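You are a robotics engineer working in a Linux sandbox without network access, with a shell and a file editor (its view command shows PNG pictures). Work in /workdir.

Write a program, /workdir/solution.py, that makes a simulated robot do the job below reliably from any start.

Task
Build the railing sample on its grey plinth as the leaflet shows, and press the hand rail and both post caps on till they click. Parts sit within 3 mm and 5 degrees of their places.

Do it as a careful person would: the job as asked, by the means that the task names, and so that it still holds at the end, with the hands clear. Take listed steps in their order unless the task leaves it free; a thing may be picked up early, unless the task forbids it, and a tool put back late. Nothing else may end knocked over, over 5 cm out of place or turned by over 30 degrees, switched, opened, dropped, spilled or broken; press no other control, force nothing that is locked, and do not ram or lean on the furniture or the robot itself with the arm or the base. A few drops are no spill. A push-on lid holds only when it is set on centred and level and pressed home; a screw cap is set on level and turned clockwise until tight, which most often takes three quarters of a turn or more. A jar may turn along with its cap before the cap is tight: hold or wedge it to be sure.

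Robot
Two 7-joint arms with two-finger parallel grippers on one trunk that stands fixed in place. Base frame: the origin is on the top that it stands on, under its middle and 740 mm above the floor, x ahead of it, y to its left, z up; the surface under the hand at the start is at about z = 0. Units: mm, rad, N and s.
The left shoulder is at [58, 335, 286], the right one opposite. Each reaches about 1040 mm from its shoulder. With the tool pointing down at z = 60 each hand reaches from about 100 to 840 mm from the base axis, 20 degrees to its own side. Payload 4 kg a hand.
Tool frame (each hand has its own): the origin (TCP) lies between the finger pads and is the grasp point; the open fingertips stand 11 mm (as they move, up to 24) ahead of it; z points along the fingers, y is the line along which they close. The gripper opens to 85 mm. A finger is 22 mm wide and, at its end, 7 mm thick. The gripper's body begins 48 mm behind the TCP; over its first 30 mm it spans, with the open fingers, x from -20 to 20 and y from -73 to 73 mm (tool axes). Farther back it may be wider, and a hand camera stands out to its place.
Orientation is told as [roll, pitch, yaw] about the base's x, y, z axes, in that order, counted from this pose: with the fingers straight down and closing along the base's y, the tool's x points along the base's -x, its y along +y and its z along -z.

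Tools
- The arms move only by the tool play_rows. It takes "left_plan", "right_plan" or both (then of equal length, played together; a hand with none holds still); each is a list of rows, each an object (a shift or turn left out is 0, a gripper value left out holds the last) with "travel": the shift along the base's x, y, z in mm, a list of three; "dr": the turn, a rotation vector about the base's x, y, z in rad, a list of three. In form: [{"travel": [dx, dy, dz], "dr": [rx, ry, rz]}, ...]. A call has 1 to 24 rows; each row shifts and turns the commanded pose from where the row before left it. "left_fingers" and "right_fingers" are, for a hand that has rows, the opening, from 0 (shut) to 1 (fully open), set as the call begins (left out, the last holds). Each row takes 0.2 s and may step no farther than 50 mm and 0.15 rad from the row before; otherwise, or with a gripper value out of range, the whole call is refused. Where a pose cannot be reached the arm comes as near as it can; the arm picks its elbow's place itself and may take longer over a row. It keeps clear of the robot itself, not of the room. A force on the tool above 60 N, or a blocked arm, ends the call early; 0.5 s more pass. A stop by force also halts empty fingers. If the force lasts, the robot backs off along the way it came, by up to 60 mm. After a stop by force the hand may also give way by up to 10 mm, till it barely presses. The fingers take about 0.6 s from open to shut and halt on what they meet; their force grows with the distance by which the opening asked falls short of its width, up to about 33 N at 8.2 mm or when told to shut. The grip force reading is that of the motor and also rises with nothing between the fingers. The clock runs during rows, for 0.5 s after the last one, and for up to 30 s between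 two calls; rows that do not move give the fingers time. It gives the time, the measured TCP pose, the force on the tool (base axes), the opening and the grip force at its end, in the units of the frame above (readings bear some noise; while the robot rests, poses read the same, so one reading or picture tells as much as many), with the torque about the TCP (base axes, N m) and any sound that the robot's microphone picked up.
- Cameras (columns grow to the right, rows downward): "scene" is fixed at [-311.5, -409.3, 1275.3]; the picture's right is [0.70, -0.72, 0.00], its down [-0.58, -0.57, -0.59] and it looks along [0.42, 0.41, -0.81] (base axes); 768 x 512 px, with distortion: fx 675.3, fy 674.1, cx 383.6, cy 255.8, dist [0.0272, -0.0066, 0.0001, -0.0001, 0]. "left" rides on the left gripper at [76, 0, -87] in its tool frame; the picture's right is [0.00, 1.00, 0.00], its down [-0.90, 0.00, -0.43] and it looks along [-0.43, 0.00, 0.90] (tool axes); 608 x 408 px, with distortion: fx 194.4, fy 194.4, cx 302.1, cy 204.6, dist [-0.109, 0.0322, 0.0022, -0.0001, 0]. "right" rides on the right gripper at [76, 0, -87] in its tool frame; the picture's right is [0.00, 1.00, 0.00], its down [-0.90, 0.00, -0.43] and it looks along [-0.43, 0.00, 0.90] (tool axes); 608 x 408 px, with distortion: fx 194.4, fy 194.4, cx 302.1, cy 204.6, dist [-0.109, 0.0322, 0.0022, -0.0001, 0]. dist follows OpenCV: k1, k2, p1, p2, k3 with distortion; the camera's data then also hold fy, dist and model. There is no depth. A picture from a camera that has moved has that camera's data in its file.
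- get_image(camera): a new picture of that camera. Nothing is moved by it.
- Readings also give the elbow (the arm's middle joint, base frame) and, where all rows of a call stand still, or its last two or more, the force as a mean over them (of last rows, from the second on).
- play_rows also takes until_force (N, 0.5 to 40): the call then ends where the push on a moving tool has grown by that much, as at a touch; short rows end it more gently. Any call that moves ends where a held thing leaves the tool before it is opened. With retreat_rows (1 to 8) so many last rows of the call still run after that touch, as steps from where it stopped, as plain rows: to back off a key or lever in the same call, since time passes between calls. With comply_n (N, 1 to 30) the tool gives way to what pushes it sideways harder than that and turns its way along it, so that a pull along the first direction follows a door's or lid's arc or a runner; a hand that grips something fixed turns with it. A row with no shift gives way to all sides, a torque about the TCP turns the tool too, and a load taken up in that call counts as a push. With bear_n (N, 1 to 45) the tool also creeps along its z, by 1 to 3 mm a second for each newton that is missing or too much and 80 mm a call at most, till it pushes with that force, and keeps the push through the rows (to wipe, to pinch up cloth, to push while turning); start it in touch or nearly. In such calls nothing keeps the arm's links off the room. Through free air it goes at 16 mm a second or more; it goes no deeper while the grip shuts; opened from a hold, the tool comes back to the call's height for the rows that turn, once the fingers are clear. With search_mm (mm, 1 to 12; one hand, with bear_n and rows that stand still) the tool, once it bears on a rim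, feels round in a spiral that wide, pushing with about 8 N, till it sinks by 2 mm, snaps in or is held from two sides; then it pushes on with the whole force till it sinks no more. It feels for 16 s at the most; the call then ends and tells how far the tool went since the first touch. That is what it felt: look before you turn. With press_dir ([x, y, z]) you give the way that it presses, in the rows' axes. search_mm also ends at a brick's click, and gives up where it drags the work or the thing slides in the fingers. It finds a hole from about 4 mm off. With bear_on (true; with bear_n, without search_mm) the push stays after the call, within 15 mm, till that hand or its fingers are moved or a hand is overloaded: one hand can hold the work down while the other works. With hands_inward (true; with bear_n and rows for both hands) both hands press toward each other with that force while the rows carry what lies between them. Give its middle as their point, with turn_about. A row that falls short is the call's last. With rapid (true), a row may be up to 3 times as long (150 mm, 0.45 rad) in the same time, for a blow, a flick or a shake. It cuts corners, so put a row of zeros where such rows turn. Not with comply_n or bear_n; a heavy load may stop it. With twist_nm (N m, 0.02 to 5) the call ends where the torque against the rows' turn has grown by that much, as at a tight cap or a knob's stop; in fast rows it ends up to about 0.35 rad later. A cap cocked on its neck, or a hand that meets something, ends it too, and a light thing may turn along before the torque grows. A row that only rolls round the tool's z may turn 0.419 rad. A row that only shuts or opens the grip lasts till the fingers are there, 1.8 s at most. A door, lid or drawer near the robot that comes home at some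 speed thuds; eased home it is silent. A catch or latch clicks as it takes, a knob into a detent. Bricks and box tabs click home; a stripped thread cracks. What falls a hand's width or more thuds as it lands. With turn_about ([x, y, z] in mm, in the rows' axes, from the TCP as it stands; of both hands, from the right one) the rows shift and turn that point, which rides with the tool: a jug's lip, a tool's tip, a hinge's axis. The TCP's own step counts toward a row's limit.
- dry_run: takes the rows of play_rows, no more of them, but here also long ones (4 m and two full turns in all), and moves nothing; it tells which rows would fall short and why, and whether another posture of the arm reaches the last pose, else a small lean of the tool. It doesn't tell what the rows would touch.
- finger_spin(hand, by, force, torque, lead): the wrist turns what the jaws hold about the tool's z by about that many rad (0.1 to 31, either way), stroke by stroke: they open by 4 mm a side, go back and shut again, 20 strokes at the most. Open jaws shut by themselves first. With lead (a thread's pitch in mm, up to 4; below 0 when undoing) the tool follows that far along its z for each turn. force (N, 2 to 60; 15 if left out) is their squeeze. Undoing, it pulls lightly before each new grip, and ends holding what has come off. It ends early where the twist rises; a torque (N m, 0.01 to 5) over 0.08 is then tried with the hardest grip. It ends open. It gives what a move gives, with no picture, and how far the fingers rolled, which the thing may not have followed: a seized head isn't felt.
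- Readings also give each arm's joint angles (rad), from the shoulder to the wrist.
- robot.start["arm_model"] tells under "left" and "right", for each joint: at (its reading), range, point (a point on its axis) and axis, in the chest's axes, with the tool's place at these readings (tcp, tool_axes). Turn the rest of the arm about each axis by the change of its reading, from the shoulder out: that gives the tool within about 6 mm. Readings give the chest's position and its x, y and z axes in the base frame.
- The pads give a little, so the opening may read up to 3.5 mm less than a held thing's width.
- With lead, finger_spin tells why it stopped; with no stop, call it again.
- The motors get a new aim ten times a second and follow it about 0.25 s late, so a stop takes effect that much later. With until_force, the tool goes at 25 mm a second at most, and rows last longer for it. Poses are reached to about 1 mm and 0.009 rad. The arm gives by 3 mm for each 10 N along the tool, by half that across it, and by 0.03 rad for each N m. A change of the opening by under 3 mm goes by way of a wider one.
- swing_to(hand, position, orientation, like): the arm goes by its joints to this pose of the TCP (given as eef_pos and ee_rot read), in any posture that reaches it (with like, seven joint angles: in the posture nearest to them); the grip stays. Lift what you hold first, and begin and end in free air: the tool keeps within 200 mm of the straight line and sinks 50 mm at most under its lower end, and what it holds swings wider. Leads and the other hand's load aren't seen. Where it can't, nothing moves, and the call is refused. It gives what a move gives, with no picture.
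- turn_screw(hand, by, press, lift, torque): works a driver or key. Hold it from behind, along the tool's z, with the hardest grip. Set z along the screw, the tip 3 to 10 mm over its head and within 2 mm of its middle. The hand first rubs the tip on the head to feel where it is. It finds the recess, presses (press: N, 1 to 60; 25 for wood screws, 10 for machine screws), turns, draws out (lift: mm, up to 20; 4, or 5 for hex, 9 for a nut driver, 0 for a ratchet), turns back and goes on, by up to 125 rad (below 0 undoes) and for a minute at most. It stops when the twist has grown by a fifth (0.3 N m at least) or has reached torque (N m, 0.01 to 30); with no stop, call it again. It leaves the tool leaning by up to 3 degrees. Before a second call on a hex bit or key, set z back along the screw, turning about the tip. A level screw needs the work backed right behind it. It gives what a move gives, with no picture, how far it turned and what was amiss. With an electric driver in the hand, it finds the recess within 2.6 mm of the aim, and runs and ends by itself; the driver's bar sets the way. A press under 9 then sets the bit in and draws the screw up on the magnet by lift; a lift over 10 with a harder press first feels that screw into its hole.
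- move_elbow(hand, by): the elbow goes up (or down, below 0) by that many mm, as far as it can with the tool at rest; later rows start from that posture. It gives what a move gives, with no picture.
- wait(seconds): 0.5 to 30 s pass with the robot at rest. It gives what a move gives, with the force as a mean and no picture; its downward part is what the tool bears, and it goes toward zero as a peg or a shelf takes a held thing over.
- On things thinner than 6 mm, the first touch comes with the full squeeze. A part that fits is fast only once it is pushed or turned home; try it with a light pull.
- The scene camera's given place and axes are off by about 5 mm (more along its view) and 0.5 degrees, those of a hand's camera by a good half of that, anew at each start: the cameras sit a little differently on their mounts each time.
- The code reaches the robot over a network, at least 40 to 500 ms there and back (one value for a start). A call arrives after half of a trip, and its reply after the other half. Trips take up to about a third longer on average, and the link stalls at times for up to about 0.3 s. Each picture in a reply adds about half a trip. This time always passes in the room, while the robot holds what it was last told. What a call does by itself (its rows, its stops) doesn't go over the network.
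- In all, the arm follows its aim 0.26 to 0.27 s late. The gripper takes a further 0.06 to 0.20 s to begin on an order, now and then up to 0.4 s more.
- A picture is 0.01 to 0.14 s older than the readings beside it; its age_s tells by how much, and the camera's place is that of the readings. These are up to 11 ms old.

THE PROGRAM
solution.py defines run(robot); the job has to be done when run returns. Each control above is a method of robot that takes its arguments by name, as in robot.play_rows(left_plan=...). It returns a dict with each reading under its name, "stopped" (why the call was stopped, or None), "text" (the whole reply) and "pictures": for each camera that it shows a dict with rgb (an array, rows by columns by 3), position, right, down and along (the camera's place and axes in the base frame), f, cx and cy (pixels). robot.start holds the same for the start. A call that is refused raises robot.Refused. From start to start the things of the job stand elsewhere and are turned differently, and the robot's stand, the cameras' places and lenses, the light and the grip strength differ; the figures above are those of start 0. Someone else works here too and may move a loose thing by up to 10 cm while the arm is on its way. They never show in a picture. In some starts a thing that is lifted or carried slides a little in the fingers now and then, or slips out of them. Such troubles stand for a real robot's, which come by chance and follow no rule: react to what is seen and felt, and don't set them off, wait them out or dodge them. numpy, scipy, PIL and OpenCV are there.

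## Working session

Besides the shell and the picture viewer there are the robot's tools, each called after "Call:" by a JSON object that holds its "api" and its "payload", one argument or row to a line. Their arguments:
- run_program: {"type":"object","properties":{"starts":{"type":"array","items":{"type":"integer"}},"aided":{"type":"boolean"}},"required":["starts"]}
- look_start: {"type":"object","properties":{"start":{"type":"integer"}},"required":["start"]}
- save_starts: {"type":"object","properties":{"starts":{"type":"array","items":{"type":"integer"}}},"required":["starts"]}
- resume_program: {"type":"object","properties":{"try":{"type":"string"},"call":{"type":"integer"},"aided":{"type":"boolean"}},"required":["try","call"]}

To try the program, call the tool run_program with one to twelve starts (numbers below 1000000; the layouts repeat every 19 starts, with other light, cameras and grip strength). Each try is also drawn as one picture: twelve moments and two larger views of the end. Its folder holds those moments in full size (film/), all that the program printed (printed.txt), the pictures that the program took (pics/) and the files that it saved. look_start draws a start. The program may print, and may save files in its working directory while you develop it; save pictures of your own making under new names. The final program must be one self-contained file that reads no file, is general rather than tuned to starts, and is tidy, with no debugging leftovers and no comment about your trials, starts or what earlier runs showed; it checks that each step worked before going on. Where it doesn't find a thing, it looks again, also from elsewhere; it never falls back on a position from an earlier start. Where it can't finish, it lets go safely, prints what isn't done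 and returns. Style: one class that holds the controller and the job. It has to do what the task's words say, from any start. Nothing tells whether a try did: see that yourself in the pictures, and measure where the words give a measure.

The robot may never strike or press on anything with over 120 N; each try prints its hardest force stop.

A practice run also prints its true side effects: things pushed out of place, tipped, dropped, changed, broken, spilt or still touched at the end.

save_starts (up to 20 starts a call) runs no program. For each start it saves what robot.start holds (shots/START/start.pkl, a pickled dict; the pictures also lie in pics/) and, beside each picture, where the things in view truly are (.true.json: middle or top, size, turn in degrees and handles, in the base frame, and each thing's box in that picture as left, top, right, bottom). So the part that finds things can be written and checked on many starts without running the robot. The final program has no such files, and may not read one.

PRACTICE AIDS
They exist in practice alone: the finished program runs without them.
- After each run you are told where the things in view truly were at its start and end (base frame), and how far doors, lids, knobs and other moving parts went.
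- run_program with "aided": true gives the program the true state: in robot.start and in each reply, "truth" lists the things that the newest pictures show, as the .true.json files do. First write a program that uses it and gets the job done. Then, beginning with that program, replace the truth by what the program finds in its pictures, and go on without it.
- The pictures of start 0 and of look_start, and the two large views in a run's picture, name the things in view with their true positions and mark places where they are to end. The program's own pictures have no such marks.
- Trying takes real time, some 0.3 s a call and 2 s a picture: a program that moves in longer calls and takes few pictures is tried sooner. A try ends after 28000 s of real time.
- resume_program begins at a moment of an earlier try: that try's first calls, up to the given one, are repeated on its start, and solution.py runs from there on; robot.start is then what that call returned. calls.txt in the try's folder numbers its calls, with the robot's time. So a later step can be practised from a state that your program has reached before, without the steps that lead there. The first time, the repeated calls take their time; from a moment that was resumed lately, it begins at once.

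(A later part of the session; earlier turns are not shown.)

Call:
{"api": "run_program", "payload": {
  "starts": [116,117,118,119,120,121,122,123,124,125]
}}

```text
start 116: the program ran to its end; ended at 2712 s after 1381 calls; force stops 0; side effects: none; picture: runs/031_start116/film.png
truly, at the start (base frame, mm): post skirt middle [238.0, 204.0, 9.0], turned -97.0 degrees; post sleeve middle [86.0, -205.0, 95.0], turned -108.0 degrees; foot block middle [223.0, -14.0, 12.0], turned 117.0 degrees; amber post light middle [507.0, -166.0, 21.0], turned -79.0 degrees; post skirt middle [274.0, -130.0, 9.0], turned 51.0 degrees; post sleeve middle [603.0, -109.0, 95.0], turned -96.0 degrees; foot block middle [196.0, 138.0, 12.0], turned -6.0 degrees; amber post light middle [258.0, 85.0, 21.0], turned 96.0 degrees; thick bottom rail middle [392.0, 336.0, 14.0], turned 4.0 degrees; silver top rail middle [407.0, 388.0, 9.0], turned 0.0 degrees; black baluster middle [235.0, -286.0, 71.0], turned -96.0 degrees; black baluster middle [271.0, -290.0, 71.0], turned -96.0 degrees; black baluster middle [306.0, -293.0, 71.0], turned -96.0 degrees; black baluster middle [342.0, -297.0, 71.0], turned -96.0 degrees; black baluster middle [378.0, -300.0, 71.0], turned -96.0 degrees; black baluster middle [414.0, -304.0, 71.0], turned -96.0 degrees
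truly, at the end (base frame, mm): 
Trying again: test drop.
Trying again: the skirt is not where it was.
Trying again: test drop.
Trying again: test drop.
Trying again: not to be found: bottom rail.
Trying again: not to be found: bottom rail.
Trying again: the bottom rail has been moved.
Trying again: test drop.
Trying again: not to be found: top rail.
Trying again: not to be found: top rail.
Trying again: no top rail is to be found.
Trying again: no top rail is to be found.
Trying again: no top rail is to be found.
Trying again: no top rail is to be found.
Trying again: no top rail is to be found.
Trying again: no top rail is to be found.
Trying again: no top rail is to be found.
Trying again: no top rail is to be found.
Trying again: no top rail is to be found.
Trying again: no top rail is to be found.
Trying again: no top rail is to be found.
Giving up: no top rail is to be found.
Not set on: 1 x top rail, 1 x hand rail, 2 x light, 2 x cap.
built 14 cpu 550

start 117: the program ran to its end; ended at 1246 s after 757 calls; force stops 0; side effects: none; picture: runs/031_start117/film.png
truly, at the start (base frame, mm): post skirt middle [204.0, 81.0, 9.0], turned 168.0 degrees; post sleeve middle [522.0, -61.0, 95.0], turned -23.0 degrees; foot block middle [127.0, 107.0, 12.0], turned 95.0 degrees; amber post light middle [254.0, -171.0, 21.0], turned -118.0 degrees; post skirt middle [144.0, -85.0, 9.0], turned -163.0 degrees; post sleeve middle [616.0, -198.0, 95.0], turned -4.0 degrees; foot block middle [221.0, 246.0, 12.0], turned 97.0 degrees; amber post light middle [253.0, -2.0, 21.0], turned 163.0 degrees; thick bottom rail middle [403.0, 360.0, 14.0], turned 5.0 degrees; silver top rail middle [406.0, 419.0, 9.0], turned 1.0 degrees; black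 baluster middle [255.0, -275.0, 71.0], turned -100.0 degrees; black baluster middle [290.0, -282.0, 71.0], turned -100.0 degrees; black baluster middle [326.0, -288.0, 71.0], turned -100.0 degrees; black baluster middle [361.0, -294.0, 71.0], turned -100.0 degrees; black baluster middle [396.0, -301.0, 71.0], turned -100.0 degrees; black baluster middle [432.0, -307.0, 71.0], turned -100.0 degrees
truly, at the end (base frame, mm): foot block middle [387.0, 66.0, 40.0], turned 91.0 degrees; post skirt middle [387.0, -29.0, 37.0], turned -90.0 degrees; post sleeve middle [387.0, -22.0, 127.0], turned 90.0 degrees; foot block middle [387.0, 175.0, 40.0], turned 91.0 degrees; amber post light middle [388.0, -28.0, 231.0], turned 180.0 degrees; thick bottom rail middle [388.0, 122.0, 65.0], turned -90.0 degrees; black baluster middle [388.0, 90.0, 120.0], turned -149.0 degrees; black baluster middle [388.0, 28.0, 120.0], turned -28.0 degrees; black baluster middle [388.0, 60.0, 120.0], turned -39.0 degrees; post cap middle [388.0, -28.0, 257.0], turned 0.0 degrees; brown hand rail middle [388.0, 121.0, 187.0], turned 90.0 degrees; gold hub middle [209.0, -625.0, 17.0], turned -90.0 degrees; short point middle [293.0, -635.0, 11.0], turned -88.0 degrees; short point middle [298.0, -575.0, 11.0], turned -88.0 degrees; short point middle [293.0, -515.0, 11.0], turned -92.0 degrees
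Trying again: test drop.
Trying again: test drop.
Trying again: test drop.
Trying again: test drop.
Trying again: test drop.
The railing is built.
built 20 cpu 66

start 118: the program ran to its end; ended at 1223 s after 729 calls; force stops 0; side effects: none; picture: runs/031_start118/film.png
truly, at the start (base frame, mm): post skirt middle [259.0, 147.0, 9.0], turned -142.0 degrees; post sleeve middle [512.0, 134.0, 95.0], turned 123.0 degrees; foot block middle [151.0, 313.0, 12.0], turned -94.0 degrees; amber post light middle [138.0, -13.0, 21.0], turned 34.0 degrees; post skirt middle [134.0, -124.0, 9.0], turned -151.0 degrees; post sleeve middle [479.0, -109.0, 95.0], turned -66.0 degrees; foot block middle [506.0, 296.0, 12.0], turned 153.0 degrees; amber post light middle [263.0, -51.0, 21.0], turned 46.0 degrees; thick bottom rail middle [388.0, 442.0, 14.0], turned -1.0 degrees; silver top rail middle [407.0, 488.0, 9.0], turned 0.0 degrees; black baluster middle [282.0, -203.0, 71.0], turned -91.0 degrees; black baluster middle [318.0, -204.0, 71.0], turned -91.0 degrees; black baluster middle [354.0, -204.0, 71.0], turned -91.0 degrees; black baluster middle [390.0, -205.0, 71.0], turned -91.0 degrees; black baluster middle [426.0, -206.0, 71.0], turned -91.0 degrees; black baluster middle [462.0, -207.0, 71.0], turned -91.0 degrees
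truly, at the end (base frame, mm): post skirt middle [387.0, 20.0, 37.0], turned 180.0 degrees; post sleeve middle [387.0, 27.0, 127.0], turned 90.0 degrees; foot block middle [387.0, 116.0, 40.0], turned 0.0 degrees; amber post light middle [388.0, 320.0, 231.0], turned -180.0 degrees; post skirt middle [388.0, 319.0, 37.0], turned -90.0 degrees; post sleeve middle [388.0, 313.0, 127.0], turned -90.0 degrees; foot block middle [387.0, 226.0, 40.0], turned 180.0 degrees; amber post light middle [388.0, 20.0, 231.0], turned 0.0 degrees; thick bottom rail middle [388.0, 169.0, 65.0], turned -90.0 degrees; black baluster middle [388.0, 262.0, 120.0], turned -128.0 degrees; black baluster middle [388.0, 169.0, 120.0], turned -29.0 degrees; black baluster middle [388.0, 76.0, 120.0], turned -32.0 degrees; black baluster middle [388.0, 108.0, 120.0], turned -34.0 degrees; black baluster middle [388.0, 139.0, 120.0], turned -37.0 degrees; black baluster middle [388.0, 231.0, 120.0], turned -14.0 degrees; black baluster middle [389.0, 200.0, 120.0], turned -2.0 degrees
Trying again: test drop.
Trying again: test drop.
Trying again: test drop.
Trying again: test drop.
Trying again: test drop.
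Trying again: test drop.
Trying again: test drop.
The railing is built.
built 20 cpu 90

start 119: the program ran to its end; ended at 2271 s after 1214 calls; force stops 0; side effects: none; picture: runs/031_start119/film.png
truly, at the start (base frame, mm): post skirt middle [265.0, -5.0, 9.0], turned 130.0 degrees; post sleeve middle [650.0, 52.0, 95.0], turned -4.0 degrees; foot block middle [159.0, 117.0, 12.0], turned -28.0 degrees; amber post light middle [577.0, -49.0, 21.0], turned 170.0 degrees; post skirt middle [115.0, -218.0, 9.0], turned -172.0 degrees; post sleeve middle [482.0, -178.0, 95.0], turned 11.0 degrees; foot block middle [496.0, 167.0, 12.0], turned -139.0 degrees; amber post light middle [247.0, 80.0, 21.0], turned -10.0 degrees; thick bottom rail middle [376.0, 309.0, 14.0], turned -2.0 degrees; silver top rail middle [382.0, 362.0, 9.0], turned -1.0 degrees; black baluster middle [235.0, -338.0, 71.0], turned -103.0 degrees; black baluster middle [271.0, -346.0, 71.0], turned -103.0 degrees; black baluster middle [306.0, -353.0, 71.0], turned -103.0 degrees; black baluster middle [341.0, -361.0, 71.0], turned -103.0 degrees; black baluster middle [376.0, -369.0, 71.0], turned -103.0 degrees; black baluster middle [411.0, -377.0, 71.0], turned -103.0 degrees
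truly, at the end (base frame, mm): post skirt middle [387.0, -80.0, 37.0], turned 90.0 degrees; post sleeve middle [387.0, 214.0, 127.0], turned -90.0 degrees; foot block middle [387.0, 16.0, 40.0], turned -90.0 degrees; amber post light middle [388.0, -80.0, 231.0], turned 180.0 degrees; post skirt middle [387.0, 221.0, 37.0], turned -90.0 degrees; post sleeve middle [387.0, -73.0, 127.0], turned 90.0 degrees; foot block middle [387.0, 126.0, 40.0], turned -90.0 degrees; amber post light middle [387.0, 221.0, 231.0], turned 0.0 degrees; thick bottom rail middle [388.0, 71.0, 65.0], turned -90.0 degrees; silver top rail middle [388.0, 70.0, 177.0], turned -90.0 degrees; black baluster middle [388.0, -22.0, 120.0], turned -20.0 degrees; black baluster middle [388.0, 163.0, 120.0], turned 33.0 degrees; black baluster middle [388.0, 132.0, 120.0], turned 6.0 degrees; black baluster middle [388.0, 70.0, 120.0], turned -1.0 degrees; black baluster middle [388.0, 102.0, 120.0], turned -59.0 degrees; black baluster middle [388.0, 8.0, 120.0], turned -70.0 degrees
Trying again: test drop.
Trying again: test drop.
Trying again: test drop.
Trying again: not to be found: cap.
Trying again: not to be found: cap.
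Trying again: no cap is to be found.
Trying again: no cap is to be found.
Trying again: no cap is to be found.
Trying again: the cap is not where it was.
Trying again: not to be found: cap.
Trying again: not to be found: cap.
Trying again: no cap is to be found.
Trying again: no grasp suits the cap.
Trying again: not to be found: cap.
Trying again: not to be found: cap.
Trying again: no cap is to be found.
Trying again: the cap is not where it was.
Trying again: not to be found: cap.
Giving up: not to be found: cap.
Not set on: 1 x cap.
built 19 cpu 303

start 120: the program ran to its end; ended at 1330 s after 685 calls; force stops 0; side effects: none; picture: runs/031_start120/film.png
truly, at the start (base frame, mm): post skirt middle [161.0, 331.0, 9.0], turned -115.0 degrees; post sleeve middle [541.0, 185.0, 95.0], turned 163.0 degrees; foot block middle [92.0, 476.0, 12.0], turned 57.0 degrees; amber post light middle [210.0, 225.0, 21.0], turned 56.0 degrees; post skirt middle [147.0, 107.0, 9.0], turned -137.0 degrees; post sleeve middle [522.0, 421.0, 95.0], turned -160.0 degrees; foot block middle [228.0, 136.0, 12.0], turned -92.0 degrees; amber post light middle [268.0, 397.0, 21.0], turned -155.0 degrees; thick bottom rail middle [335.0, 717.0, 14.0], turned 6.0 degrees; silver top rail middle [396.0, 792.0, 9.0], turned -1.0 degrees; black baluster middle [406.0, 100.0, 71.0], turned -100.0 degrees; black baluster middle [441.0, 93.0, 71.0], turned -100.0 degrees; black baluster middle [477.0, 87.0, 71.0], turned -100.0 degrees; black baluster middle [512.0, 80.0, 71.0], turned -100.0 degrees; black baluster middle [548.0, 74.0, 71.0], turned -100.0 degrees; black baluster middle [583.0, 68.0, 71.0], turned -100.0 degrees
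truly, at the end (base frame, mm): post skirt middle [389.0, 620.0, 37.0], turned -91.0 degrees; post sleeve middle [387.0, 327.0, 127.0], turned 89.0 degrees; foot block middle [389.0, 525.0, 40.0], turned 1.0 degrees; amber post light middle [388.0, 320.0, 231.0], turned 89.0 degrees; post skirt middle [387.0, 319.0, 37.0], turned 180.0 degrees; post sleeve middle [389.0, 613.0, 127.0], turned -90.0 degrees; foot block middle [387.0, 414.0, 40.0], turned 34.0 degrees; amber post light middle [388.0, 620.0, 231.0], turned -90.0 degrees; thick bottom rail middle [389.0, 471.0, 65.0], turned 90.0 degrees; black baluster middle [388.0, 409.0, 120.0], turned -129.0 degrees; black baluster middle [388.0, 440.0, 120.0], turned -11.0 degrees; black baluster middle [389.0, 502.0, 120.0], turned -25.0 degrees; black baluster middle [389.0, 471.0, 120.0], turned -27.0 degrees; black baluster middle [388.0, 378.0, 120.0], turned -37.0 degrees; black baluster middle [389.0, 533.0, 120.0], turned -10.0 degrees; black baluster middle [389.0, 564.0, 120.0], turned 3.0 degrees
Trying again: test drop.
Trying again: the bottom rail had to be rolled over.
Trying again: the baluster slipped out of the fingers.
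Trying again: test drop.
Trying again: the cap had to be drawn into the open.
The railing is built.
built 20 cpu 84

start 121: the program ran to its end; ended at 1914 s after 966 calls; force stops 0; side effects: none; picture: runs/031_start121/film.png
truly, at the start (base frame, mm): post skirt middle [258.0, 113.0, 9.0], turned -80.0 degrees; post sleeve middle [607.0, -251.0, 95.0], turned 164.0 degrees; foot block middle [517.0, -133.0, 12.0], turned -71.0 degrees; amber post light middle [241.0, -70.0, 21.0], turned 180.0 degrees; post skirt middle [503.0, -22.0, 9.0], turned -21.0 degrees; post sleeve middle [635.0, -392.0, 95.0], turned -21.0 degrees; foot block middle [256.0, -225.0, 12.0], turned -118.0 degrees; amber post light middle [186.0, -215.0, 21.0], turned -168.0 degrees; thick bottom rail middle [383.0, 220.0, 14.0], turned 8.0 degrees; silver top rail middle [390.0, 323.0, 9.0], turned 0.0 degrees; black baluster middle [267.0, -379.0, 71.0], turned -88.0 degrees; black baluster middle [303.0, -377.0, 71.0], turned -88.0 degrees; black baluster middle [339.0, -376.0, 71.0], turned -88.0 degrees; black baluster middle [375.0, -374.0, 71.0], turned -88.0 degrees; black baluster middle [411.0, -373.0, 71.0], turned -88.0 degrees; black baluster middle [447.0, -371.0, 71.0], turned -88.0 degrees
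truly, at the end (base frame, mm): post skirt middle [388.0, -180.0, 37.0], turned 180.0 degrees; post sleeve middle [387.0, 114.0, 127.0], turned -90.0 degrees; foot block middle [387.0, -85.0, 40.0], turned -90.0 degrees; amber post light middle [241.0, -70.0, 21.0], turned 180.0 degrees; post skirt middle [388.0, 120.0, 37.0], turned 0.0 degrees; post sleeve middle [387.0, -173.0, 127.0], turned 90.0 degrees; foot block middle [388.0, 25.0, 40.0], turned 180.0 degrees; amber post light middle [186.0, -215.0, 21.0], turned -168.0 degrees; thick bottom rail middle [385.0, 122.0, 236.0], turned -29.0 degrees; silver top rail middle [390.0, 323.0, 9.0], turned 0.0 degrees; black baluster middle [267.0, -379.0, 71.0], turned -88.0 degrees; black baluster middle [303.0, -377.0, 71.0], turned -88.0 degrees; black baluster middle [339.0, -376.0, 71.0], turned -88.0 degrees; black baluster middle [375.0, -374.0, 71.0], turned -88.0 degrees; black baluster middle [411.0, -373.0, 71.0], turned -88.0 degrees; black baluster middle [447.0, -371.0, 71.0], turned -88.0 degrees
Trying again: test drop.
Trying again: test drop.
Trying again: test drop.
Trying again: not to be found: bottom rail.
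Trying again: not to be found: bottom rail.
Trying again: no bottom rail is to be found.
Trying again: no bottom rail is to be found.
Trying again: no bottom rail is to be found.
Trying again: no bottom rail is to be found.
Trying again: no bottom rail is to be found.
Trying again: no bottom rail is to be found.
Trying again: no bottom rail is to be found.
Trying again: no bottom rail is to be found.
Trying again: no bottom rail is to be found.
Trying again: no bottom rail is to be found.
Trying again: no bottom rail is to be found.
Giving up: no bottom rail is to be found.
Not set on: 1 x bottom rail, 7 x baluster, 1 x top rail, 1 x hand rail, 2 x light, 2 x cap.
built 6 cpu 546

start 122: the program ran to its end; ended at 1475 s after 826 calls; force stops 0; side effects: none; picture: runs/031_start122/film.png
truly, at the start (base frame, mm): post skirt middle [267.0, 254.0, 9.0], turned 80.0 degrees; post sleeve middle [74.0, -88.0, 95.0], turned 10.0 degrees; foot block middle [627.0, 148.0, 12.0], turned 160.0 degrees; amber post light middle [181.0, -64.0, 21.0], turned 147.0 degrees; post skirt middle [170.0, 45.0, 9.0], turned 56.0 degrees; post sleeve middle [479.0, -74.0, 95.0], turned -91.0 degrees; foot block middle [485.0, -4.0, 12.0], turned 123.0 degrees; amber post light middle [515.0, -311.0, 21.0], turned -165.0 degrees; thick bottom rail middle [332.0, 410.0, 14.0], turned -1.0 degrees; silver top rail middle [393.0, 518.0, 9.0], turned 1.0 degrees; black baluster middle [278.0, -183.0, 71.0], turned -89.0 degrees; black baluster middle [314.0, -182.0, 71.0], turned -89.0 degrees; black baluster middle [350.0, -181.0, 71.0], turned -89.0 degrees; black baluster middle [386.0, -180.0, 71.0], turned -89.0 degrees; black baluster middle [422.0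, -179.0, 71.0], turned -89.0 degrees; black baluster middle [458.0, -178.0, 71.0], turned -89.0 degrees
truly, at the end (base frame, mm): post skirt middle [386.0, 20.0, 37.0], turned 180.0 degrees; post sleeve middle [387.0, 27.0, 127.0], turned 90.0 degrees; foot block middle [386.0, 115.0, 40.0], turned -133.0 degrees; amber post light middle [386.0, 20.0, 231.0], turned -180.0 degrees; post skirt middle [387.0, 320.0, 37.0], turned 0.0 degrees; post sleeve middle [387.0, 313.0, 127.0], turned -90.0 degrees; foot block middle [387.0, 226.0, 40.0], turned -180.0 degrees; amber post light middle [387.0, 321.0, 231.0], turned 180.0 degrees; thick bottom rail middle [387.0, 170.0, 65.0], turned -90.0 degrees; black baluster middle [387.0, 263.0, 120.0], turned -124.0 degrees; black baluster middle [387.0, 232.0, 120.0], turned 6.0 degrees; black baluster middle [387.0, 201.0, 120.0], turned -2.0 degrees; black baluster middle [387.0, 170.0, 120.0], turned -18.0 degrees; black baluster middle [387.0, 139.0, 120.0], turned -11.0 degrees; black baluster middle [387.0, 77.0, 120.0], turned -31.0 degrees; black baluster middle [387.0, 108.0, 120.0], turned -30.0 degrees
Trying again: test drop.
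Trying again: test drop.
Trying again: the block had to be drawn into the open.
Trying again: test drop.
Trying again: test drop.
Trying again: the bottom rail had to be rolled over.
Trying again: the bottom rail had to be rolled over.
Trying again: the bottom rail had to be rolled over.
Trying again: the light slipped out of the fingers.
Trying again: the light is not where it was.
Trying again: the light slipped out of the fingers.
Trying again: test drop.
The railing is built.
built 20 cpu 101

start 123: the program ran to its end; ended at 1707 s after 949 calls; force stops 0; side effects: none; picture: runs/031_start123/film.png
truly, at the start (base frame, mm): post skirt middle [134.0, 232.0, 9.0], turned 4.0 degrees; post sleeve middle [493.0, 37.0, 95.0], turned 165.0 degrees; foot block middle [222.0, 298.0, 12.0], turned -98.0 degrees; amber post light middle [160.0, -125.0, 21.0], turned -14.0 degrees; post skirt middle [194.0, 104.0, 9.0], turned 172.0 degrees; post sleeve middle [163.0, -298.0, 95.0], turned -65.0 degrees; foot block middle [302.0, 67.0, 12.0], turned -142.0 degrees; amber post light middle [230.0, -124.0, 21.0], turned 3.0 degrees; thick bottom rail middle [395.0, 423.0, 14.0], turned -4.0 degrees; silver top rail middle [358.0, 491.0, 9.0], turned -2.0 degrees; black baluster middle [353.0, -129.0, 71.0], turned -89.0 degrees; black baluster middle [389.0, -129.0, 71.0], turned -89.0 degrees; black baluster middle [425.0, -129.0, 71.0], turned -89.0 degrees; black baluster middle [461.0, -128.0, 71.0], turned -89.0 degrees; black baluster middle [497.0, -128.0, 71.0], turned -89.0 degrees; black baluster middle [533.0, -127.0, 71.0], turned -89.0 degrees
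truly, at the end (base frame, mm): post skirt middle [387.0, 320.0, 37.0], turned 90.0 degrees; post sleeve middle [387.0, 26.0, 127.0], turned 90.0 degrees; foot block middle [387.0, 224.0, 40.0], turned -89.0 degrees; amber post light middle [387.0, 319.0, 231.0], turned 90.0 degrees; post sleeve middle [387.0, 313.0, 127.0], turned -90.0 degrees; amber post light middle [387.0, 19.0, 231.0], turned 0.0 degrees; thick bottom rail middle [387.0, 169.0, 65.0], turned -90.0 degrees; black baluster middle [387.0, 200.0, 120.0], turned -26.0 degrees; black baluster middle [387.0, 262.0, 120.0], turned -22.0 degrees; black baluster middle [387.0, 231.0, 120.0], turned 49.0 degrees; post cap middle [387.0, 19.0, 257.0], turned 180.0 degrees; post cap middle [387.0, 319.0, 257.0], turned -90.0 degrees; brown hand rail middle [387.0, 170.0, 187.0], turned 90.0 degrees; gold hub middle [209.0, -575.0, 17.0], turned -90.0 degrees; short point middle [293.0, -585.0, 11.0], turned -88.0 degrees; short point middle [298.0, -525.0, 11.0], turned -88.0 degrees
Trying again: the skirt has slid in the fingers.
Trying again: test drop.
Trying again: test drop.
Trying again: test drop.
Trying again: test drop.
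Trying again: no grasp suits the baluster.
Trying again: no grasp suits the baluster.
Trying again: no grasp suits the baluster.
Trying again: no grasp suits the baluster.
Trying again: no grasp suits the baluster.
Trying again: no grasp suits the baluster.
Trying again: no grasp suits the baluster.
Trying again: test drop.
Trying again: the baluster slipped out of the fingers.
Trying again: test drop.
Trying again: test drop.
Trying again: the light slipped out of the fingers.
Trying again: the light had to be drawn into the open.
The railing is built.
built 20 cpu 221

start 124: the program ran to its end; ended at 1394 s after 711 calls; force stops 0; side effects: none; picture: runs/031_start124/film.png
truly, at the start (base frame, mm): post skirt middle [130.0, 245.0, 9.0], turned -72.0 degrees; post sleeve middle [496.0, 226.0, 95.0], turned 122.0 degrees; foot block middle [187.0, 164.0, 12.0], turned 46.0 degrees; amber post light middle [300.0, -337.0, 21.0], turned -18.0 degrees; post skirt middle [480.0, -95.0, 9.0], turned -66.0 degrees; post sleeve middle [616.0, 80.0, 95.0], turned -42.0 degrees; foot block middle [214.0, -131.0, 12.0], turned 74.0 degrees; amber post light middle [227.0, 40.0, 21.0], turned 159.0 degrees; thick bottom rail middle [407.0, 425.0, 14.0], turned 0.0 degrees; silver top rail middle [333.0, 522.0, 9.0], turned -14.0 degrees; black baluster middle [382.0, -186.0, 71.0], turned -121.0 degrees; black baluster middle [413.0, -204.0, 71.0], turned -121.0 degrees; black baluster middle [444.0, -223.0, 71.0], turned -121.0 degrees; black baluster middle [475.0, -241.0, 71.0], turned -121.0 degrees; black baluster middle [506.0, -260.0, 71.0], turned -121.0 degrees; black baluster middle [537.0, -278.0, 71.0], turned -121.0 degrees
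truly, at the end (base frame, mm): post skirt middle [387.0, 319.0, 37.0], turned -90.0 degrees; post sleeve middle [387.0, 27.0, 127.0], turned 90.0 degrees; foot block middle [387.0, 115.0, 40.0], turned 90.0 degrees; amber post light middle [387.0, 20.0, 231.0], turned 0.0 degrees; post skirt middle [388.0, 20.0, 37.0], turned 0.0 degrees; post sleeve middle [387.0, 313.0, 127.0], turned -90.0 degrees; foot block middle [387.0, 225.0, 40.0], turned 90.0 degrees; amber post light middle [387.0, 320.0, 231.0], turned 180.0 degrees; thick bottom rail middle [387.0, 169.0, 65.0], turned -90.0 degrees; silver top rail middle [387.0, 170.0, 177.0], turned -90.0 degrees; black baluster middle [387.0, 76.0, 120.0], turned -141.0 degrees; black baluster middle [387.0, 107.0, 120.0], turned -151.0 degrees; black baluster middle [387.0, 200.0, 120.0], turned -150.0 degrees; black baluster middle [387.0, 231.0, 120.0], turned -93.0 degrees; black baluster middle [386.0, 262.0, 120.0], turned -107.0 degrees; black baluster middle [387.0, 138.0, 120.0], turned -21.0 degrees
Trying again: test drop.
Trying again: test drop.
Trying again: the right arm finds no free way.
Trying again: test drop.
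Trying again: the cap had to be drawn into the open.
Trying again: test drop.
The railing is built.
built 20 cpu 206

start 125: the program ran to its end; ended at 1507 s after 740 calls; force stops 0; side effects: none; picture: runs/031_start125/film.png
truly, at the start (base frame, mm): post skirt middle [104.0, 137.0, 9.0], turned 140.0 degrees; post sleeve middle [226.0, 58.0, 95.0], turned 150.0 degrees; foot block middle [487.0, 243.0, 12.0], turned -173.0 degrees; amber post light middle [99.0, 27.0, 21.0], turned -70.0 degrees; post skirt middle [464.0, -418.0, 9.0], turned 99.0 degrees; post sleeve middle [492.0, -51.0, 95.0], turned 69.0 degrees; foot block middle [373.0, -161.0, 12.0], turned -90.0 degrees; amber post light middle [579.0, -124.0, 21.0], turned -23.0 degrees; thick bottom rail middle [352.0, 324.0, 14.0], turned 4.0 degrees; silver top rail middle [403.0, 389.0, 9.0], turned 1.0 degrees; black baluster middle [300.0, -280.0, 71.0], turned -96.0 degrees; black baluster middle [336.0, -284.0, 71.0], turned -96.0 degrees; black baluster middle [372.0, -287.0, 71.0], turned -96.0 degrees; black baluster middle [407.0, -291.0, 71.0], turned -96.0 degrees; black baluster middle [443.0, -294.0, 71.0], turned -96.0 degrees; black baluster middle [479.0, -298.0, 71.0], turned -96.0 degrees
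truly, at the end (base frame, mm): post skirt middle [387.0, 220.0, 37.0], turned 0.0 degrees; post sleeve middle [387.0, 214.0, 127.0], turned -90.0 degrees; foot block middle [387.0, 126.0, 40.0], turned 180.0 degrees; amber post light middle [386.0, 220.0, 231.0], turned -90.0 degrees; post skirt middle [388.0, -80.0, 37.0], turned -180.0 degrees; post sleeve middle [387.0, -73.0, 127.0], turned 90.0 degrees; foot block middle [387.0, 15.0, 40.0], turned -61.0 degrees; amber post light middle [388.0, -80.0, 231.0], turned 0.0 degrees; thick bottom rail middle [387.0, 71.0, 65.0], turned 90.0 degrees; silver top rail middle [387.0, 71.0, 177.0], turned -90.0 degrees; black baluster middle [386.0, 164.0, 120.0], turned 10.0 degrees; black baluster middle [386.0, 133.0, 120.0], turned -8.0 degrees; black baluster middle [387.0, 102.0, 120.0], turned -7.0 degrees; black baluster middle [387.0, 40.0, 120.0], turned -40.0 degrees; black baluster middle [387.0, 9.0, 120.0], turned -49.0 degrees; black baluster middle [387.0, -22.0, 120.0], turned -35.0 degrees
Trying again: test drop.
Trying again: the fingers did not get round the top rail.
Trying again: test drop.
Trying again: test drop.
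Trying again: test drop.
Trying again: no grasp suits the light.
Trying again: no grasp suits the light.
Trying again: no grasp suits the light.
Trying again: the right arm finds no free way.
Trying again: the light is not where it was.
The railing is built.
built 20 cpu 131
```

```bash
cd /workdir; for s in 120 122 125; do echo == $s; grep -E "PICK|TROUBLE|DRAG|LOOK|FOUND|SETDOWN|DROP|SITS|LOCATE|INSERT|fit block|SLID|HOLD" runs/031_start$s/log.txt | grep -E "block|LOOK" | cut -c1-200 | head -40; done
```

```text
== 120
PICK #76 block left (228.4 136.2 0.0) pitch -0.2 open 38 38 to (387.3 414.4 28.1) cost 2.1 cpu 26
  #83 fit block (-0.4 -0.5 -0.0)(0.0 0.0 1.2) sup 0.95 gaps 0.00 seen 44
LOCATE #83 block (-0.4 -0.5 -0.0)(0.0 0.0 1.2) -0.0
  #89 fit block (-0.5 -0.4 -0.3)(0.2 0.2 -0.0) sup 0.93 gaps 0.00 seen 41
HOLD #93 block still 0.95 False (0.0 -0.0 0.0)(0.0 0.0 0.0)
HOLD #100 block still 0.94 False (0.0 -0.0 0.0)(0.0 0.0 0.0)
INSERT #105 block True (0.7 0.8 0.2)(-0.0 -0.0 -0.2) clicked False
  #108 fit block (-0.1 0.4 0.0)(-0.1 1.2 -0.3) sup 0.97 gaps 0.00 seen 37
SITS #108 block (-0.0 0.3 0.0)(-0.1 1.2 -0.3) True
PICK #108 block left (92.2 475.4 -0.0) pitch -0.4 open 38 38 to (388.6 523.4 27.6) cost 3.9 cpu 28
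  #114 fit block (-0.4 0.3 -0.0)(0.0 0.0 -0.8) sup 0.95 gaps 0.00 seen 44
LOCATE #114 block (-0.4 0.3 -0.0)(0.0 0.0 -0.8) -0.0
  #120 fit block (-0.4 0.6 -0.2)(0.3 -0.2 -0.0) sup 0.94 gaps 0.00 seen 39
HOLD #124 block still 0.95 False (-0.0 0.0 0.0)(0.0 -0.0 -0.0)
INSERT #129 block True (0.2 0.3 0.0)(0.3 0.0 0.1) clicked False
  #132 fit block (0.1 0.7 -0.2)(1.1 -0.4 0.5) sup 0.94 gaps 0.00 seen 39
SITS #132 block (-0.0 0.6 -0.4)(1.1 -0.4 0.5) True
LOOK #195 [[380.0, 505.0]]
LOOK #225 [[565.0, 455.0]]
LOOK #292 [[488.0, 274.0]]
LOOK #566 [[299.0, 337.0]]
LOOK #586 [[297.0, 339.0]]
== 122
LOOK #69 [[343.0, 33.0]]
PICK #104 block right (485.1 -3.9 -0.0) pitch -0.4 open 38 38 to (385.7 114.8 28.1) cost 3.3 cpu 35
  #109 fit block (-0.4 -0.5 -0.0)(0.0 0.0 -0.7) sup 0.95 gaps 0.00 seen 44
LOCATE #109 block (-0.4 -0.5 -0.0)(0.0 0.0 -0.7) -0.0
  #114 fit block (-0.7 -0.5 -0.1)(0.2 -0.5 -0.1) sup 0.87 gaps 0.00 seen 40
DROP block (453.2 33.6 80.6)
LOOK #118 [[453.0, 34.0]]
FOUND [('block', '(454.5 33.7 12.0)', '(-0.0 -0.0 1.0)')]
DRAG #126 block left ['(449.7 35.6 76.2)', '(449.7 35.6 36.2)', '(493.0 60.6 36.2)'] (-0.0 -0.6 -0.8)
TROUBLE #137 the block had to be drawn into the open
LOOK #138 [[454.0, 34.0]]
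FOUND [('block', '(493.2 55.2 12.0)', '(-0.0 0.0 1.0)')]
PICK #146 block left (493.2 55.2 -0.0) pitch 0.0 open 38 38 to (386.7 225.2 28.0) cost 0.3 cpu 42
  #150 fit block (0.2 0.6 -0.0)(0.0 -0.0 -0.3) sup 0.97 gaps 0.00 seen 41
LOCATE #150 block (0.2 0.6 -0.0)(0.0 -0.0 -0.3) -0.0
  #154 fit block (0.9 0.1 -0.3)(0.0 -1.1 -0.0) sup 0.93 gaps 0.00 seen 47
HOLD #158 block still 0.82 False (0.0 0.0 0.0)(0.0 -0.0 0.0)
INSERT #161 block True (-0.3 -0.0 1.0)(-0.1 -0.0 0.0) clicked False
  #164 fit block (-0.1 0.6 -0.8)(0.1 0.3 0.2) sup 0.95 gaps 0.00 seen 35
SITS #164 block (0.0 0.5 -0.6)(0.1 0.3 0.2) True
PICK #164 block left (627.0 147.4 -0.0) pitch -0.4 open 38 38 to (386.9 115.8 27.6) cost 3.5 cpu 42
  #169 fit block (-0.5 1.0 -0.0)(0.0 0.0 1.0) sup 0.93 gaps 0.00 seen 43
LOCATE #169 block (-0.5 1.0 -0.0)(0.0 0.0 1.0) -0.0
  #173 fit block (-0.1 0.8 -0.4)(-0.4 -0.0 -0.0) sup 0.94 gaps 0.00 seen 46
DROP block (566.2 115.6 21.6)
LOOK #178 [[566.0, 116.0]]
FOUND [('block', '(563.3 112.4 12.0)', '(0.0 0.0 1.0)')]
PICK #186 block left (563.3 112.4 -0.0) pitch 0.0 open 38 38 to (386.7 114.9 27.6) cost 0.3 cpu 44
  #190 fit block (0.1 0.4 -0.0)(0.0 -0.0 -1.0) sup 0.95 gaps 0.00 seen 42
LOCATE #190 block (0.1 0.4 -0.0)(0.0 -0.0 -1.0) -0.0
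  #194 fit block (0.9 0.2 -0.2)(-0.1 -0.4 0.0) sup 0.77 gaps 0.00 seen 47
HOLD #198 block still 0.92 False (0.0 0.0 0.0)(0.0 0.0 0.0)
INSERT #203 block True (-0.6 -0.4 0.4)(0.2 0.1 0.1) clicked False
  #206 fit block (1.2 0.0 -0.4)(-0.0 -0.6 0.6) sup 0.99 gaps 0.00 seen 35
SITS #206 block (1.0 -0.2 -0.4)(0.0 -0.6 0.6) True
LOOK #275 [[380.0, 197.0]]
LOOK #303 [[263.0, 160.0]]
LOOK #332 [[264.0, 160.0]]
LOOK #358 [[262.0, 160.0]]
LOOK #621 [[580.0, -130.0]]
== 125
PICK #74 block left (486.2 243.2 0.0) pitch 0.0 open 38 38 to (386.8 124.5 27.5) cost 0.9 cpu 26
  #80 fit block (-0.3 -0.2 0.0)(0.0 0.0 1.1) sup 0.97 gaps 0.00 seen 42
LOCATE #80 block (-0.3 -0.2 0.0)(0.0 0.0 1.1) -0.0
  #84 fit block (-0.2 0.5 -0.3)(0.1 -0.2 0.0) sup 0.96 gaps 0.00 seen 41
HOLD #88 block still 0.84 False (-0.0 -0.0 0.0)(-0.0 0.0 0.0)
INSERT #91 block True (0.1 0.4 0.1)(-0.2 -0.1 0.1) clicked False
  #94 fit block (-0.5 0.6 0.3)(1.1 -0.2 0.5) sup 0.95 gaps 0.00 seen 35
SITS #94 block (-0.7 0.4 0.2)(1.1 -0.2 0.4) True
PICK #94 block left (372.4 -160.7 0.0) pitch 0.0 open 38 38 to (386.9 15.0 27.9) cost 0.5 cpu 28
  #101 fit block (0.5 0.0 0.0)(0.0 -0.0 -1.0) sup 0.92 gaps 0.00 seen 42
LOCATE #101 block (0.5 0.0 0.0)(0.0 -0.0 -1.0) -0.0
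  #106 fit block (0.5 0.2 -0.0)(-0.2 -0.7 -0.0) sup 0.83 gaps 0.00 seen 41
HOLD #110 block still 0.82 False (0.0 0.0 0.0)(0.0 -0.0 0.0)
INSERT #113 block True (-0.1 0.2 0.0)(-0.1 -0.1 -0.0) clicked False
  #116 fit block (-0.2 0.2 0.9)(0.2 -1.3 -0.1) sup 0.94 gaps 0.00 seen 35
SITS #116 block (-0.3 0.1 1.0)(0.2 -1.3 -0.1) True
LOOK #176 [[384.0, 95.0]]
LOOK #369 [[403.0, 388.0]]
LOOK #415 [[386.0, 78.0]]
LOOK #455 [[489.0, -103.0]]
LOOK #497 [[259.0, 164.0]]
LOOK #546 [[123.0, 565.0]]
LOOK #552 [[123.0, 565.0]]
LOOK #557 [[123.0, 565.0]]
LOOK #605 [[210.0, 456.0]]
```

```bash
cd /workdir && for s in 116 120 121 122 125 117 118 124; do echo == $s; grep -E "^(PICK|TROUBLE|DRAG|LOOK|FOUND|SETDOWN|DROP|TIP)" runs/031_start$s/log.txt | grep -A5 -E "^DROP (bottom|top|hand)" | cut -c1-170 | head -24; done
```

```text
== 116
DROP bottom rail (384.7 65.6 90.6)
TROUBLE #288 test drop at (385.4 64.5 121.9)
LOOK #289 [[385.0, 66.0]]
TROUBLE #337 in recovery not to be found: bottom rail
LOOK #338 [[385.0, 66.0]]
TROUBLE #393 in recovery not to be found: bottom rail
--
DROP top rail (384.7 100.4 245.4)
TROUBLE #619 test drop at (384.6 100.6 273.5)
LOOK #620 [[385.0, 100.0]]
TROUBLE #667 in recovery not to be found: top rail
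LOOK #668 [[385.0, 100.0]]
TROUBLE #722 in recovery not to be found: top rail
== 120
DROP bottom rail (380.2 505.0 245.7)
TROUBLE #194 test drop at (380.9 505.1 276.4)
LOOK #195 [[380.0, 505.0]]
FOUND [('bottom rail', '(360.6 488.3 42.0)', '(-0.7 -0.7 0.0)')]
PICK #203 bottom rail left (370.5 497.6 42.0) pitch -1.57 open 37.0 37.0 to (564.6 454.6 10.9) cost 3.3 cpu 36
SETDOWN #213 bottom rail (564.6 454.6 10.9) (0.0 0.6 0.8)
== 121
DROP bottom rail (384.6 119.0 247.1)
TROUBLE #229 test drop at (384.4 119.0 277.2)
LOOK #230 [[385.0, 119.0]]
TROUBLE #276 in recovery not to be found: bottom rail
LOOK #277 [[385.0, 119.0]]
TROUBLE #333 in recovery not to be found: bottom rail
== 122
DROP bottom rail (380.0 197.1 139.8)
TROUBLE #274 test drop at (379.7 197.7 169.7)
LOOK #275 [[380.0, 197.0]]
FOUND [('bottom rail', '(356.7 176.1 42.0)', '(0.7 0.7 -0.0)')]
PICK #283 bottom rail right (347.4 166.3 42.0) pitch 1.57 open 43.0 37.0 to (262.4 160.0 10.9) cost 3.4 cpu 51
SETDOWN #293 bottom rail (262.4 160.0 10.9) (0.0 0.6 0.8)
== 125
DROP bottom rail (383.9 94.9 205.1)
TROUBLE #175 test drop at (384.2 93.9 236.4)
LOOK #176 [[384.0, 95.0]]
FOUND [('bottom rail', '(369.0 84.5 41.5)', '(0.0 0.0 1.0)')]
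PICK #184 bottom rail left (369.0 84.5 28.0) pitch 0.0 open 35.0 44 to (387.0 69.9 51.8) cost 0.8 cpu 36
PICK #210 baluster right (478.9 -298.3 8.0) pitch 0.0 open 30 30 to (387.2 -22.3 56.7) cost 1.0 cpu 37
--
DROP hand rail (386.2 77.8 244.1)
TROUBLE #414 test drop at (386.7 77.3 271.9)
LOOK #415 [[386.0, 78.0]]
FOUND [('hand rail', '(538.5 106.3 12.3)', '(-0.0 0.0 1.0)')]
PICK #423 hand rail left (538.5 106.3 0.0) pitch 0.0 open 58 58 to (386.9 69.6 176.1) cost 1.5 cpu 57
PICK #444 light left (578.0 -124.8 -0.0) pitch 0.0 open 60 60 to (386.8 -80.2 210.0) cost 0.8 cpu 58
== 117
== 118
DROP hand rail (318.2 245.5 188.1)
TROUBLE #513 test drop at (318.2 245.6 215.8)
LOOK #514 [[318.0, 245.0]]
FOUND [('hand rail', '(250.3 247.9 12.3)', '(-0.0 -0.0 1.0)'), ('cap', '(211.6 308.7 15.3)', '(0.0 0.0 1.0)')]
PICK #522 hand rail right (250.3 247.9 -0.0) pitch 0.0 open 58 58 to (387.9 170.3 176.0) cost 4.5 cpu 78
PICK #553 light right (263.7 -50.4 -0.0) pitch 0.0 open 60 60 to (387.9 19.7 209.6) cost 0.7 cpu 81
== 124
```

```bash
cd /workdir && cat src/c_vision.py | sed -n 1,330p
```

```text
# ---------------------------------------------------------------------------- fitting models to pictures

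def project(view, points):
    """Pixels of base-frame points, the points in the camera's frame, and which are in the picture."""
    local = (points - view.camera[:3, 3]) @ view.camera[:3, :3]
    flat = local[..., :2] / np.maximum(local[..., 2:], 1.0)
    x, y = flat[..., 0], flat[..., 1]
    r2 = np.minimum(x * x + y * y, 9.0)
    k1, k2, p1, p2, k3 = view.dist
    gain = 1 + r2 * (k1 + r2 * (k2 + r2 * k3))
    bent = np.stack([x * gain + 2 * p1 * x * y + p2 * (r2 + 2 * x * x),
                     y * gain + 2 * p2 * x * y + p1 * (r2 + 2 * y * y)], -1)
    pixels = bent * view.focal + view.centre
    size = np.array(view.image.shape[1::-1])
    inside = (local[..., 2] > 20) & (pixels > 4).all(-1) & (pixels < size - 5).all(-1)
    return pixels, local, inside


def look_up(image, pixels):
    """Interpolated picture values at an array of pixels."""
    shape = pixels.shape[:-1]
    count = int(np.prod(shape))
    grid = np.zeros((count // 1024 + 1, 1024, 2), np.float32)
    grid.reshape(-1, 2)[:count] = pixels.reshape(-1, 2)
    values = cv2.remap(image, grid, None, cv2.INTER_LINEAR, borderMode=cv2.BORDER_REPLICATE)
    return values.reshape((-1,) + image.shape[2:])[:count].reshape(shape + image.shape[2:])


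def hidden(eye, points, boxes):
    """Which points lie behind one of the boxes as seen from the eye."""
    rays = points - eye
    lengths = np.linalg.norm(rays, axis=1)
    rays = rays / lengths[:, None]
    middle = unit(rays.mean(0))
    to_box = boxes[:, :3] - eye
    distance = np.linalg.norm(to_box, axis=1)
    radius = np.linalg.norm(boxes[:, 3:6], axis=1)
    spread = math.acos(min(1.0, (rays @ middle).min())) + np.arcsin(np.minimum(radius / distance, 1))
    near = (np.arccos(np.clip(unit(to_box) @ middle, -1, 1)) < spread) | (distance < radius)
    boxes = boxes[near & (distance - radius < lengths.max())]
    axes = boxes[:, 6:].reshape(-1, 3, 3)
    origin = np.einsum("bi,bij->bj", eye - boxes[:, :3], axes)[:, None]
    rate = 1 / (rays @ axes + 1e-9)
    half = np.maximum(boxes[:, None, 3:6] - 0.15, 0.01) * np.abs(rate)
    enter = (-origin * rate - half).max(-1)
    leave = (-origin * rate + half).min(-1)
    return ((enter < leave) & (leave > 0) & (enter < lengths - 0.8)).any(0)


def visible_edges(view, thing, boxes):
    """The model's edge points that the view should show, with their normals in the picture."""
    shape, axes, eye = thing.shape, thing.pose[:3, :3], view.camera[:3, 3]
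    to_eye = unit(apply(inverse(thing.pose), eye) - shape.points)
    facing = np.einsum("nfk,nk->nf", shape.normals, to_eye)
    outline = facing[:, 0] * facing[:, 1] < 0
    keep = np.flatnonzero(outline | (~shape.smooth & (facing.min(1) > 0)))
    points = apply(thing.pose, shape.points[keep])
    pixels, local, seen = project(view, points)
    if seen.any():
        seen[seen] = ~hidden(eye, points[seen], np.vstack([boxes, view.own_boxes]))
    keep, points, pixels, local = keep[seen], points[seen], pixels[seen], local[seen]
    slopes = np.stack([project(view, points + 0.1 * step)[0] - pixels for step in np.eye(3)], -1) * 10
    along = np.einsum("nij,nj->ni", slopes, shape.tangents[keep] @ axes.T)
    normals = unit(along[:, ::-1] * [1, -1])
    length = np.linalg.norm(along, axis=1) * shape.lengths[keep]
    return SimpleNamespace(index=keep, points=points, pixels=pixels, normals=normals, outline=outline[keep],
                           gradient=np.einsum("ni,nij->nj", normals, slopes),
                           weight=np.minimum(length / 4, 1.0), range=local[:, 2])


def match_edges(view, edges, reach):
    """For each edge point the offset along its normal to the picture's edge, and that edge's strength."""
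    steps = np.arange(-reach - 1.5, reach + 1.6, 0.5)
    line = edges.pixels[:, None] + edges.normals[:, None] * steps[:, None]
    side = edges.normals[:, None, ::-1] * [1.3, -1.3]
    profile = sum(look_up(view.image, line + k * side) for k in (-1, 0, 1)) / 3
    redness = 450 * (profile[..., :1] - profile[..., 1:2]) / (profile.sum(-1, keepdims=True) + 60)  # blind to shadows
    profile = np.concatenate([profile, redness], -1)
    change = np.linalg.norm(profile[:, 3:] - profile[:, :-3], axis=-1) / 1.5
    places = (steps[3:] + steps[:-3]) / 2
    inner = change[:, 1:-1]
    peak = (inner >= change[:, :-2]) & (inner > change[:, 2:])
    merit = peak * np.sqrt(inner) * np.exp(-0.5 * (places[1:-1] / (0.7 * reach)) ** 2)
    best, rows = merit.argmax(1) + 1, np.arange(len(change))
    before, top, after = (change[rows, best + k] for k in (-1, 0, 1))
    fine = 0.25 * (before - after) / np.minimum(before - 2 * top + after, -1e-6)
    return places[best] + np.clip(fine, -0.5, 0.5), top * peak[rows, best - 1]


def edge_weights(edges, offset, strength, reach):
    """Trust in each match: low for faint edges, far ones, and ones that crowd another model edge."""
    across, along = (np.abs(way @ edges.pixels.T - (way * edges.pixels).sum(1, keepdims=True))
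                     for way in (edges.normals, edges.normals[:, ::-1] * [1, -1]))
    rival = (across > 0.7) & (across < 3) & (along < 3) & (np.abs(edges.normals @ edges.normals.T) > 0.9)
    return (edges.weight * np.clip((strength - 1.5) / 8, 0, 1) * np.where(rival.any(1), 0.3, 1.0)
            / (1 + (offset / (0.3 * reach)) ** 2) ** 2)


def refine(things, views, others=(), reaches=(6, 4, 2.5, 2), mounts=None):
    """Fit the things' poses to the views.

    thing.doubt holds the prior's deviations: three of shift and three of turn, along thing.doubt_axes.
    Each view may be a little off.  With mounts, the cameras' seats on the hands are fitted too.
    """
    size = 6 * (len(things) + len(views) + len(HANDS))
    prior = np.zeros((size, size))
    for i, thing in enumerate(things):
        axes = np.kron(np.eye(2), thing.doubt_axes)
        prior[6 * i:6 * i + 6, 6 * i:6 * i + 6] = axes @ np.diag(np.power(thing.doubt, -2.0)) @ axes.T
    seat = np.array([2.5, 2.5, 5, 0.005, 0.005, 0.005]) * (1 if mounts else 1e-3)
    rest = np.r_[np.tile(np.repeat((0.3, 0.001), 3), len(views)), np.tile(seat, len(HANDS))]
    prior[6 * len(things):, 6 * len(things):] = np.diag(rest ** -2.0)
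    total, earlier = np.zeros((2, size))
    if mounts:
        earlier[-12:] = np.ravel([(mounts[hand][:3, 3], turn_between(np.eye(4), mounts[hand])) for hand in HANDS])
    first = [view.camera for view in views]
    for reach in reaches:
        boxes = boxes_of([*things, *others])
        normal, pull = prior.copy(), -prior @ (total + earlier)
        for j, view in enumerate(views):
            for i, thing in enumerate(things):
                edges = visible_edges(view, thing, boxes)
                if len(edges.points) < 4:
                    continue
                span = max(2.0, reach * min(1.0, 200 / edges.range.mean()))
                offset, strength = match_edges(view, edges, span)
                weight = edge_weights(edges, offset, strength, span) * 2
                grad, axes = edges.gradient, view.camera[:3, :3]
                by_camera = -np.c_[grad @ axes, np.cross(edges.points - view.camera[:3, 3], grad) @ axes]
                rows = np.c_[grad, np.cross(edges.points - thing.pose[:3, 3], grad), by_camera, by_camera]
                slots = [i, len(things) + j, len(things) + len(views) + (view.hand == "right")]
                at = (6 * np.array(slots)[:, None] + np.arange(6)).ravel()
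                normal[np.ix_(at, at)] += rows.T @ (rows * weight[:, None])
                pull[at] += rows.T @ (weight * offset)
        step = np.linalg.solve(normal, pull)
        total += step
        for thing, move in zip(things, step.reshape(-1, 6)):
            thing.pose = nudged(thing.pose, move[:3], move[3:])
        shifts = [pose(move[:3], turn(move[3:])) for move in total.reshape(-1, 6)[len(things):]]
        seats = dict(zip(HANDS, shifts[len(views):]))
        for view, camera, shift in zip(views, first, shifts):
            view.camera = camera @ seats.get(view.hand, np.eye(4)) @ shift
    for view, camera in zip(views, first):
        view.camera = camera @ seats.get(view.hand, np.eye(4))
    for hand in mounts or ():
        mounts[hand] = mounts[hand] @ seats[hand]
```

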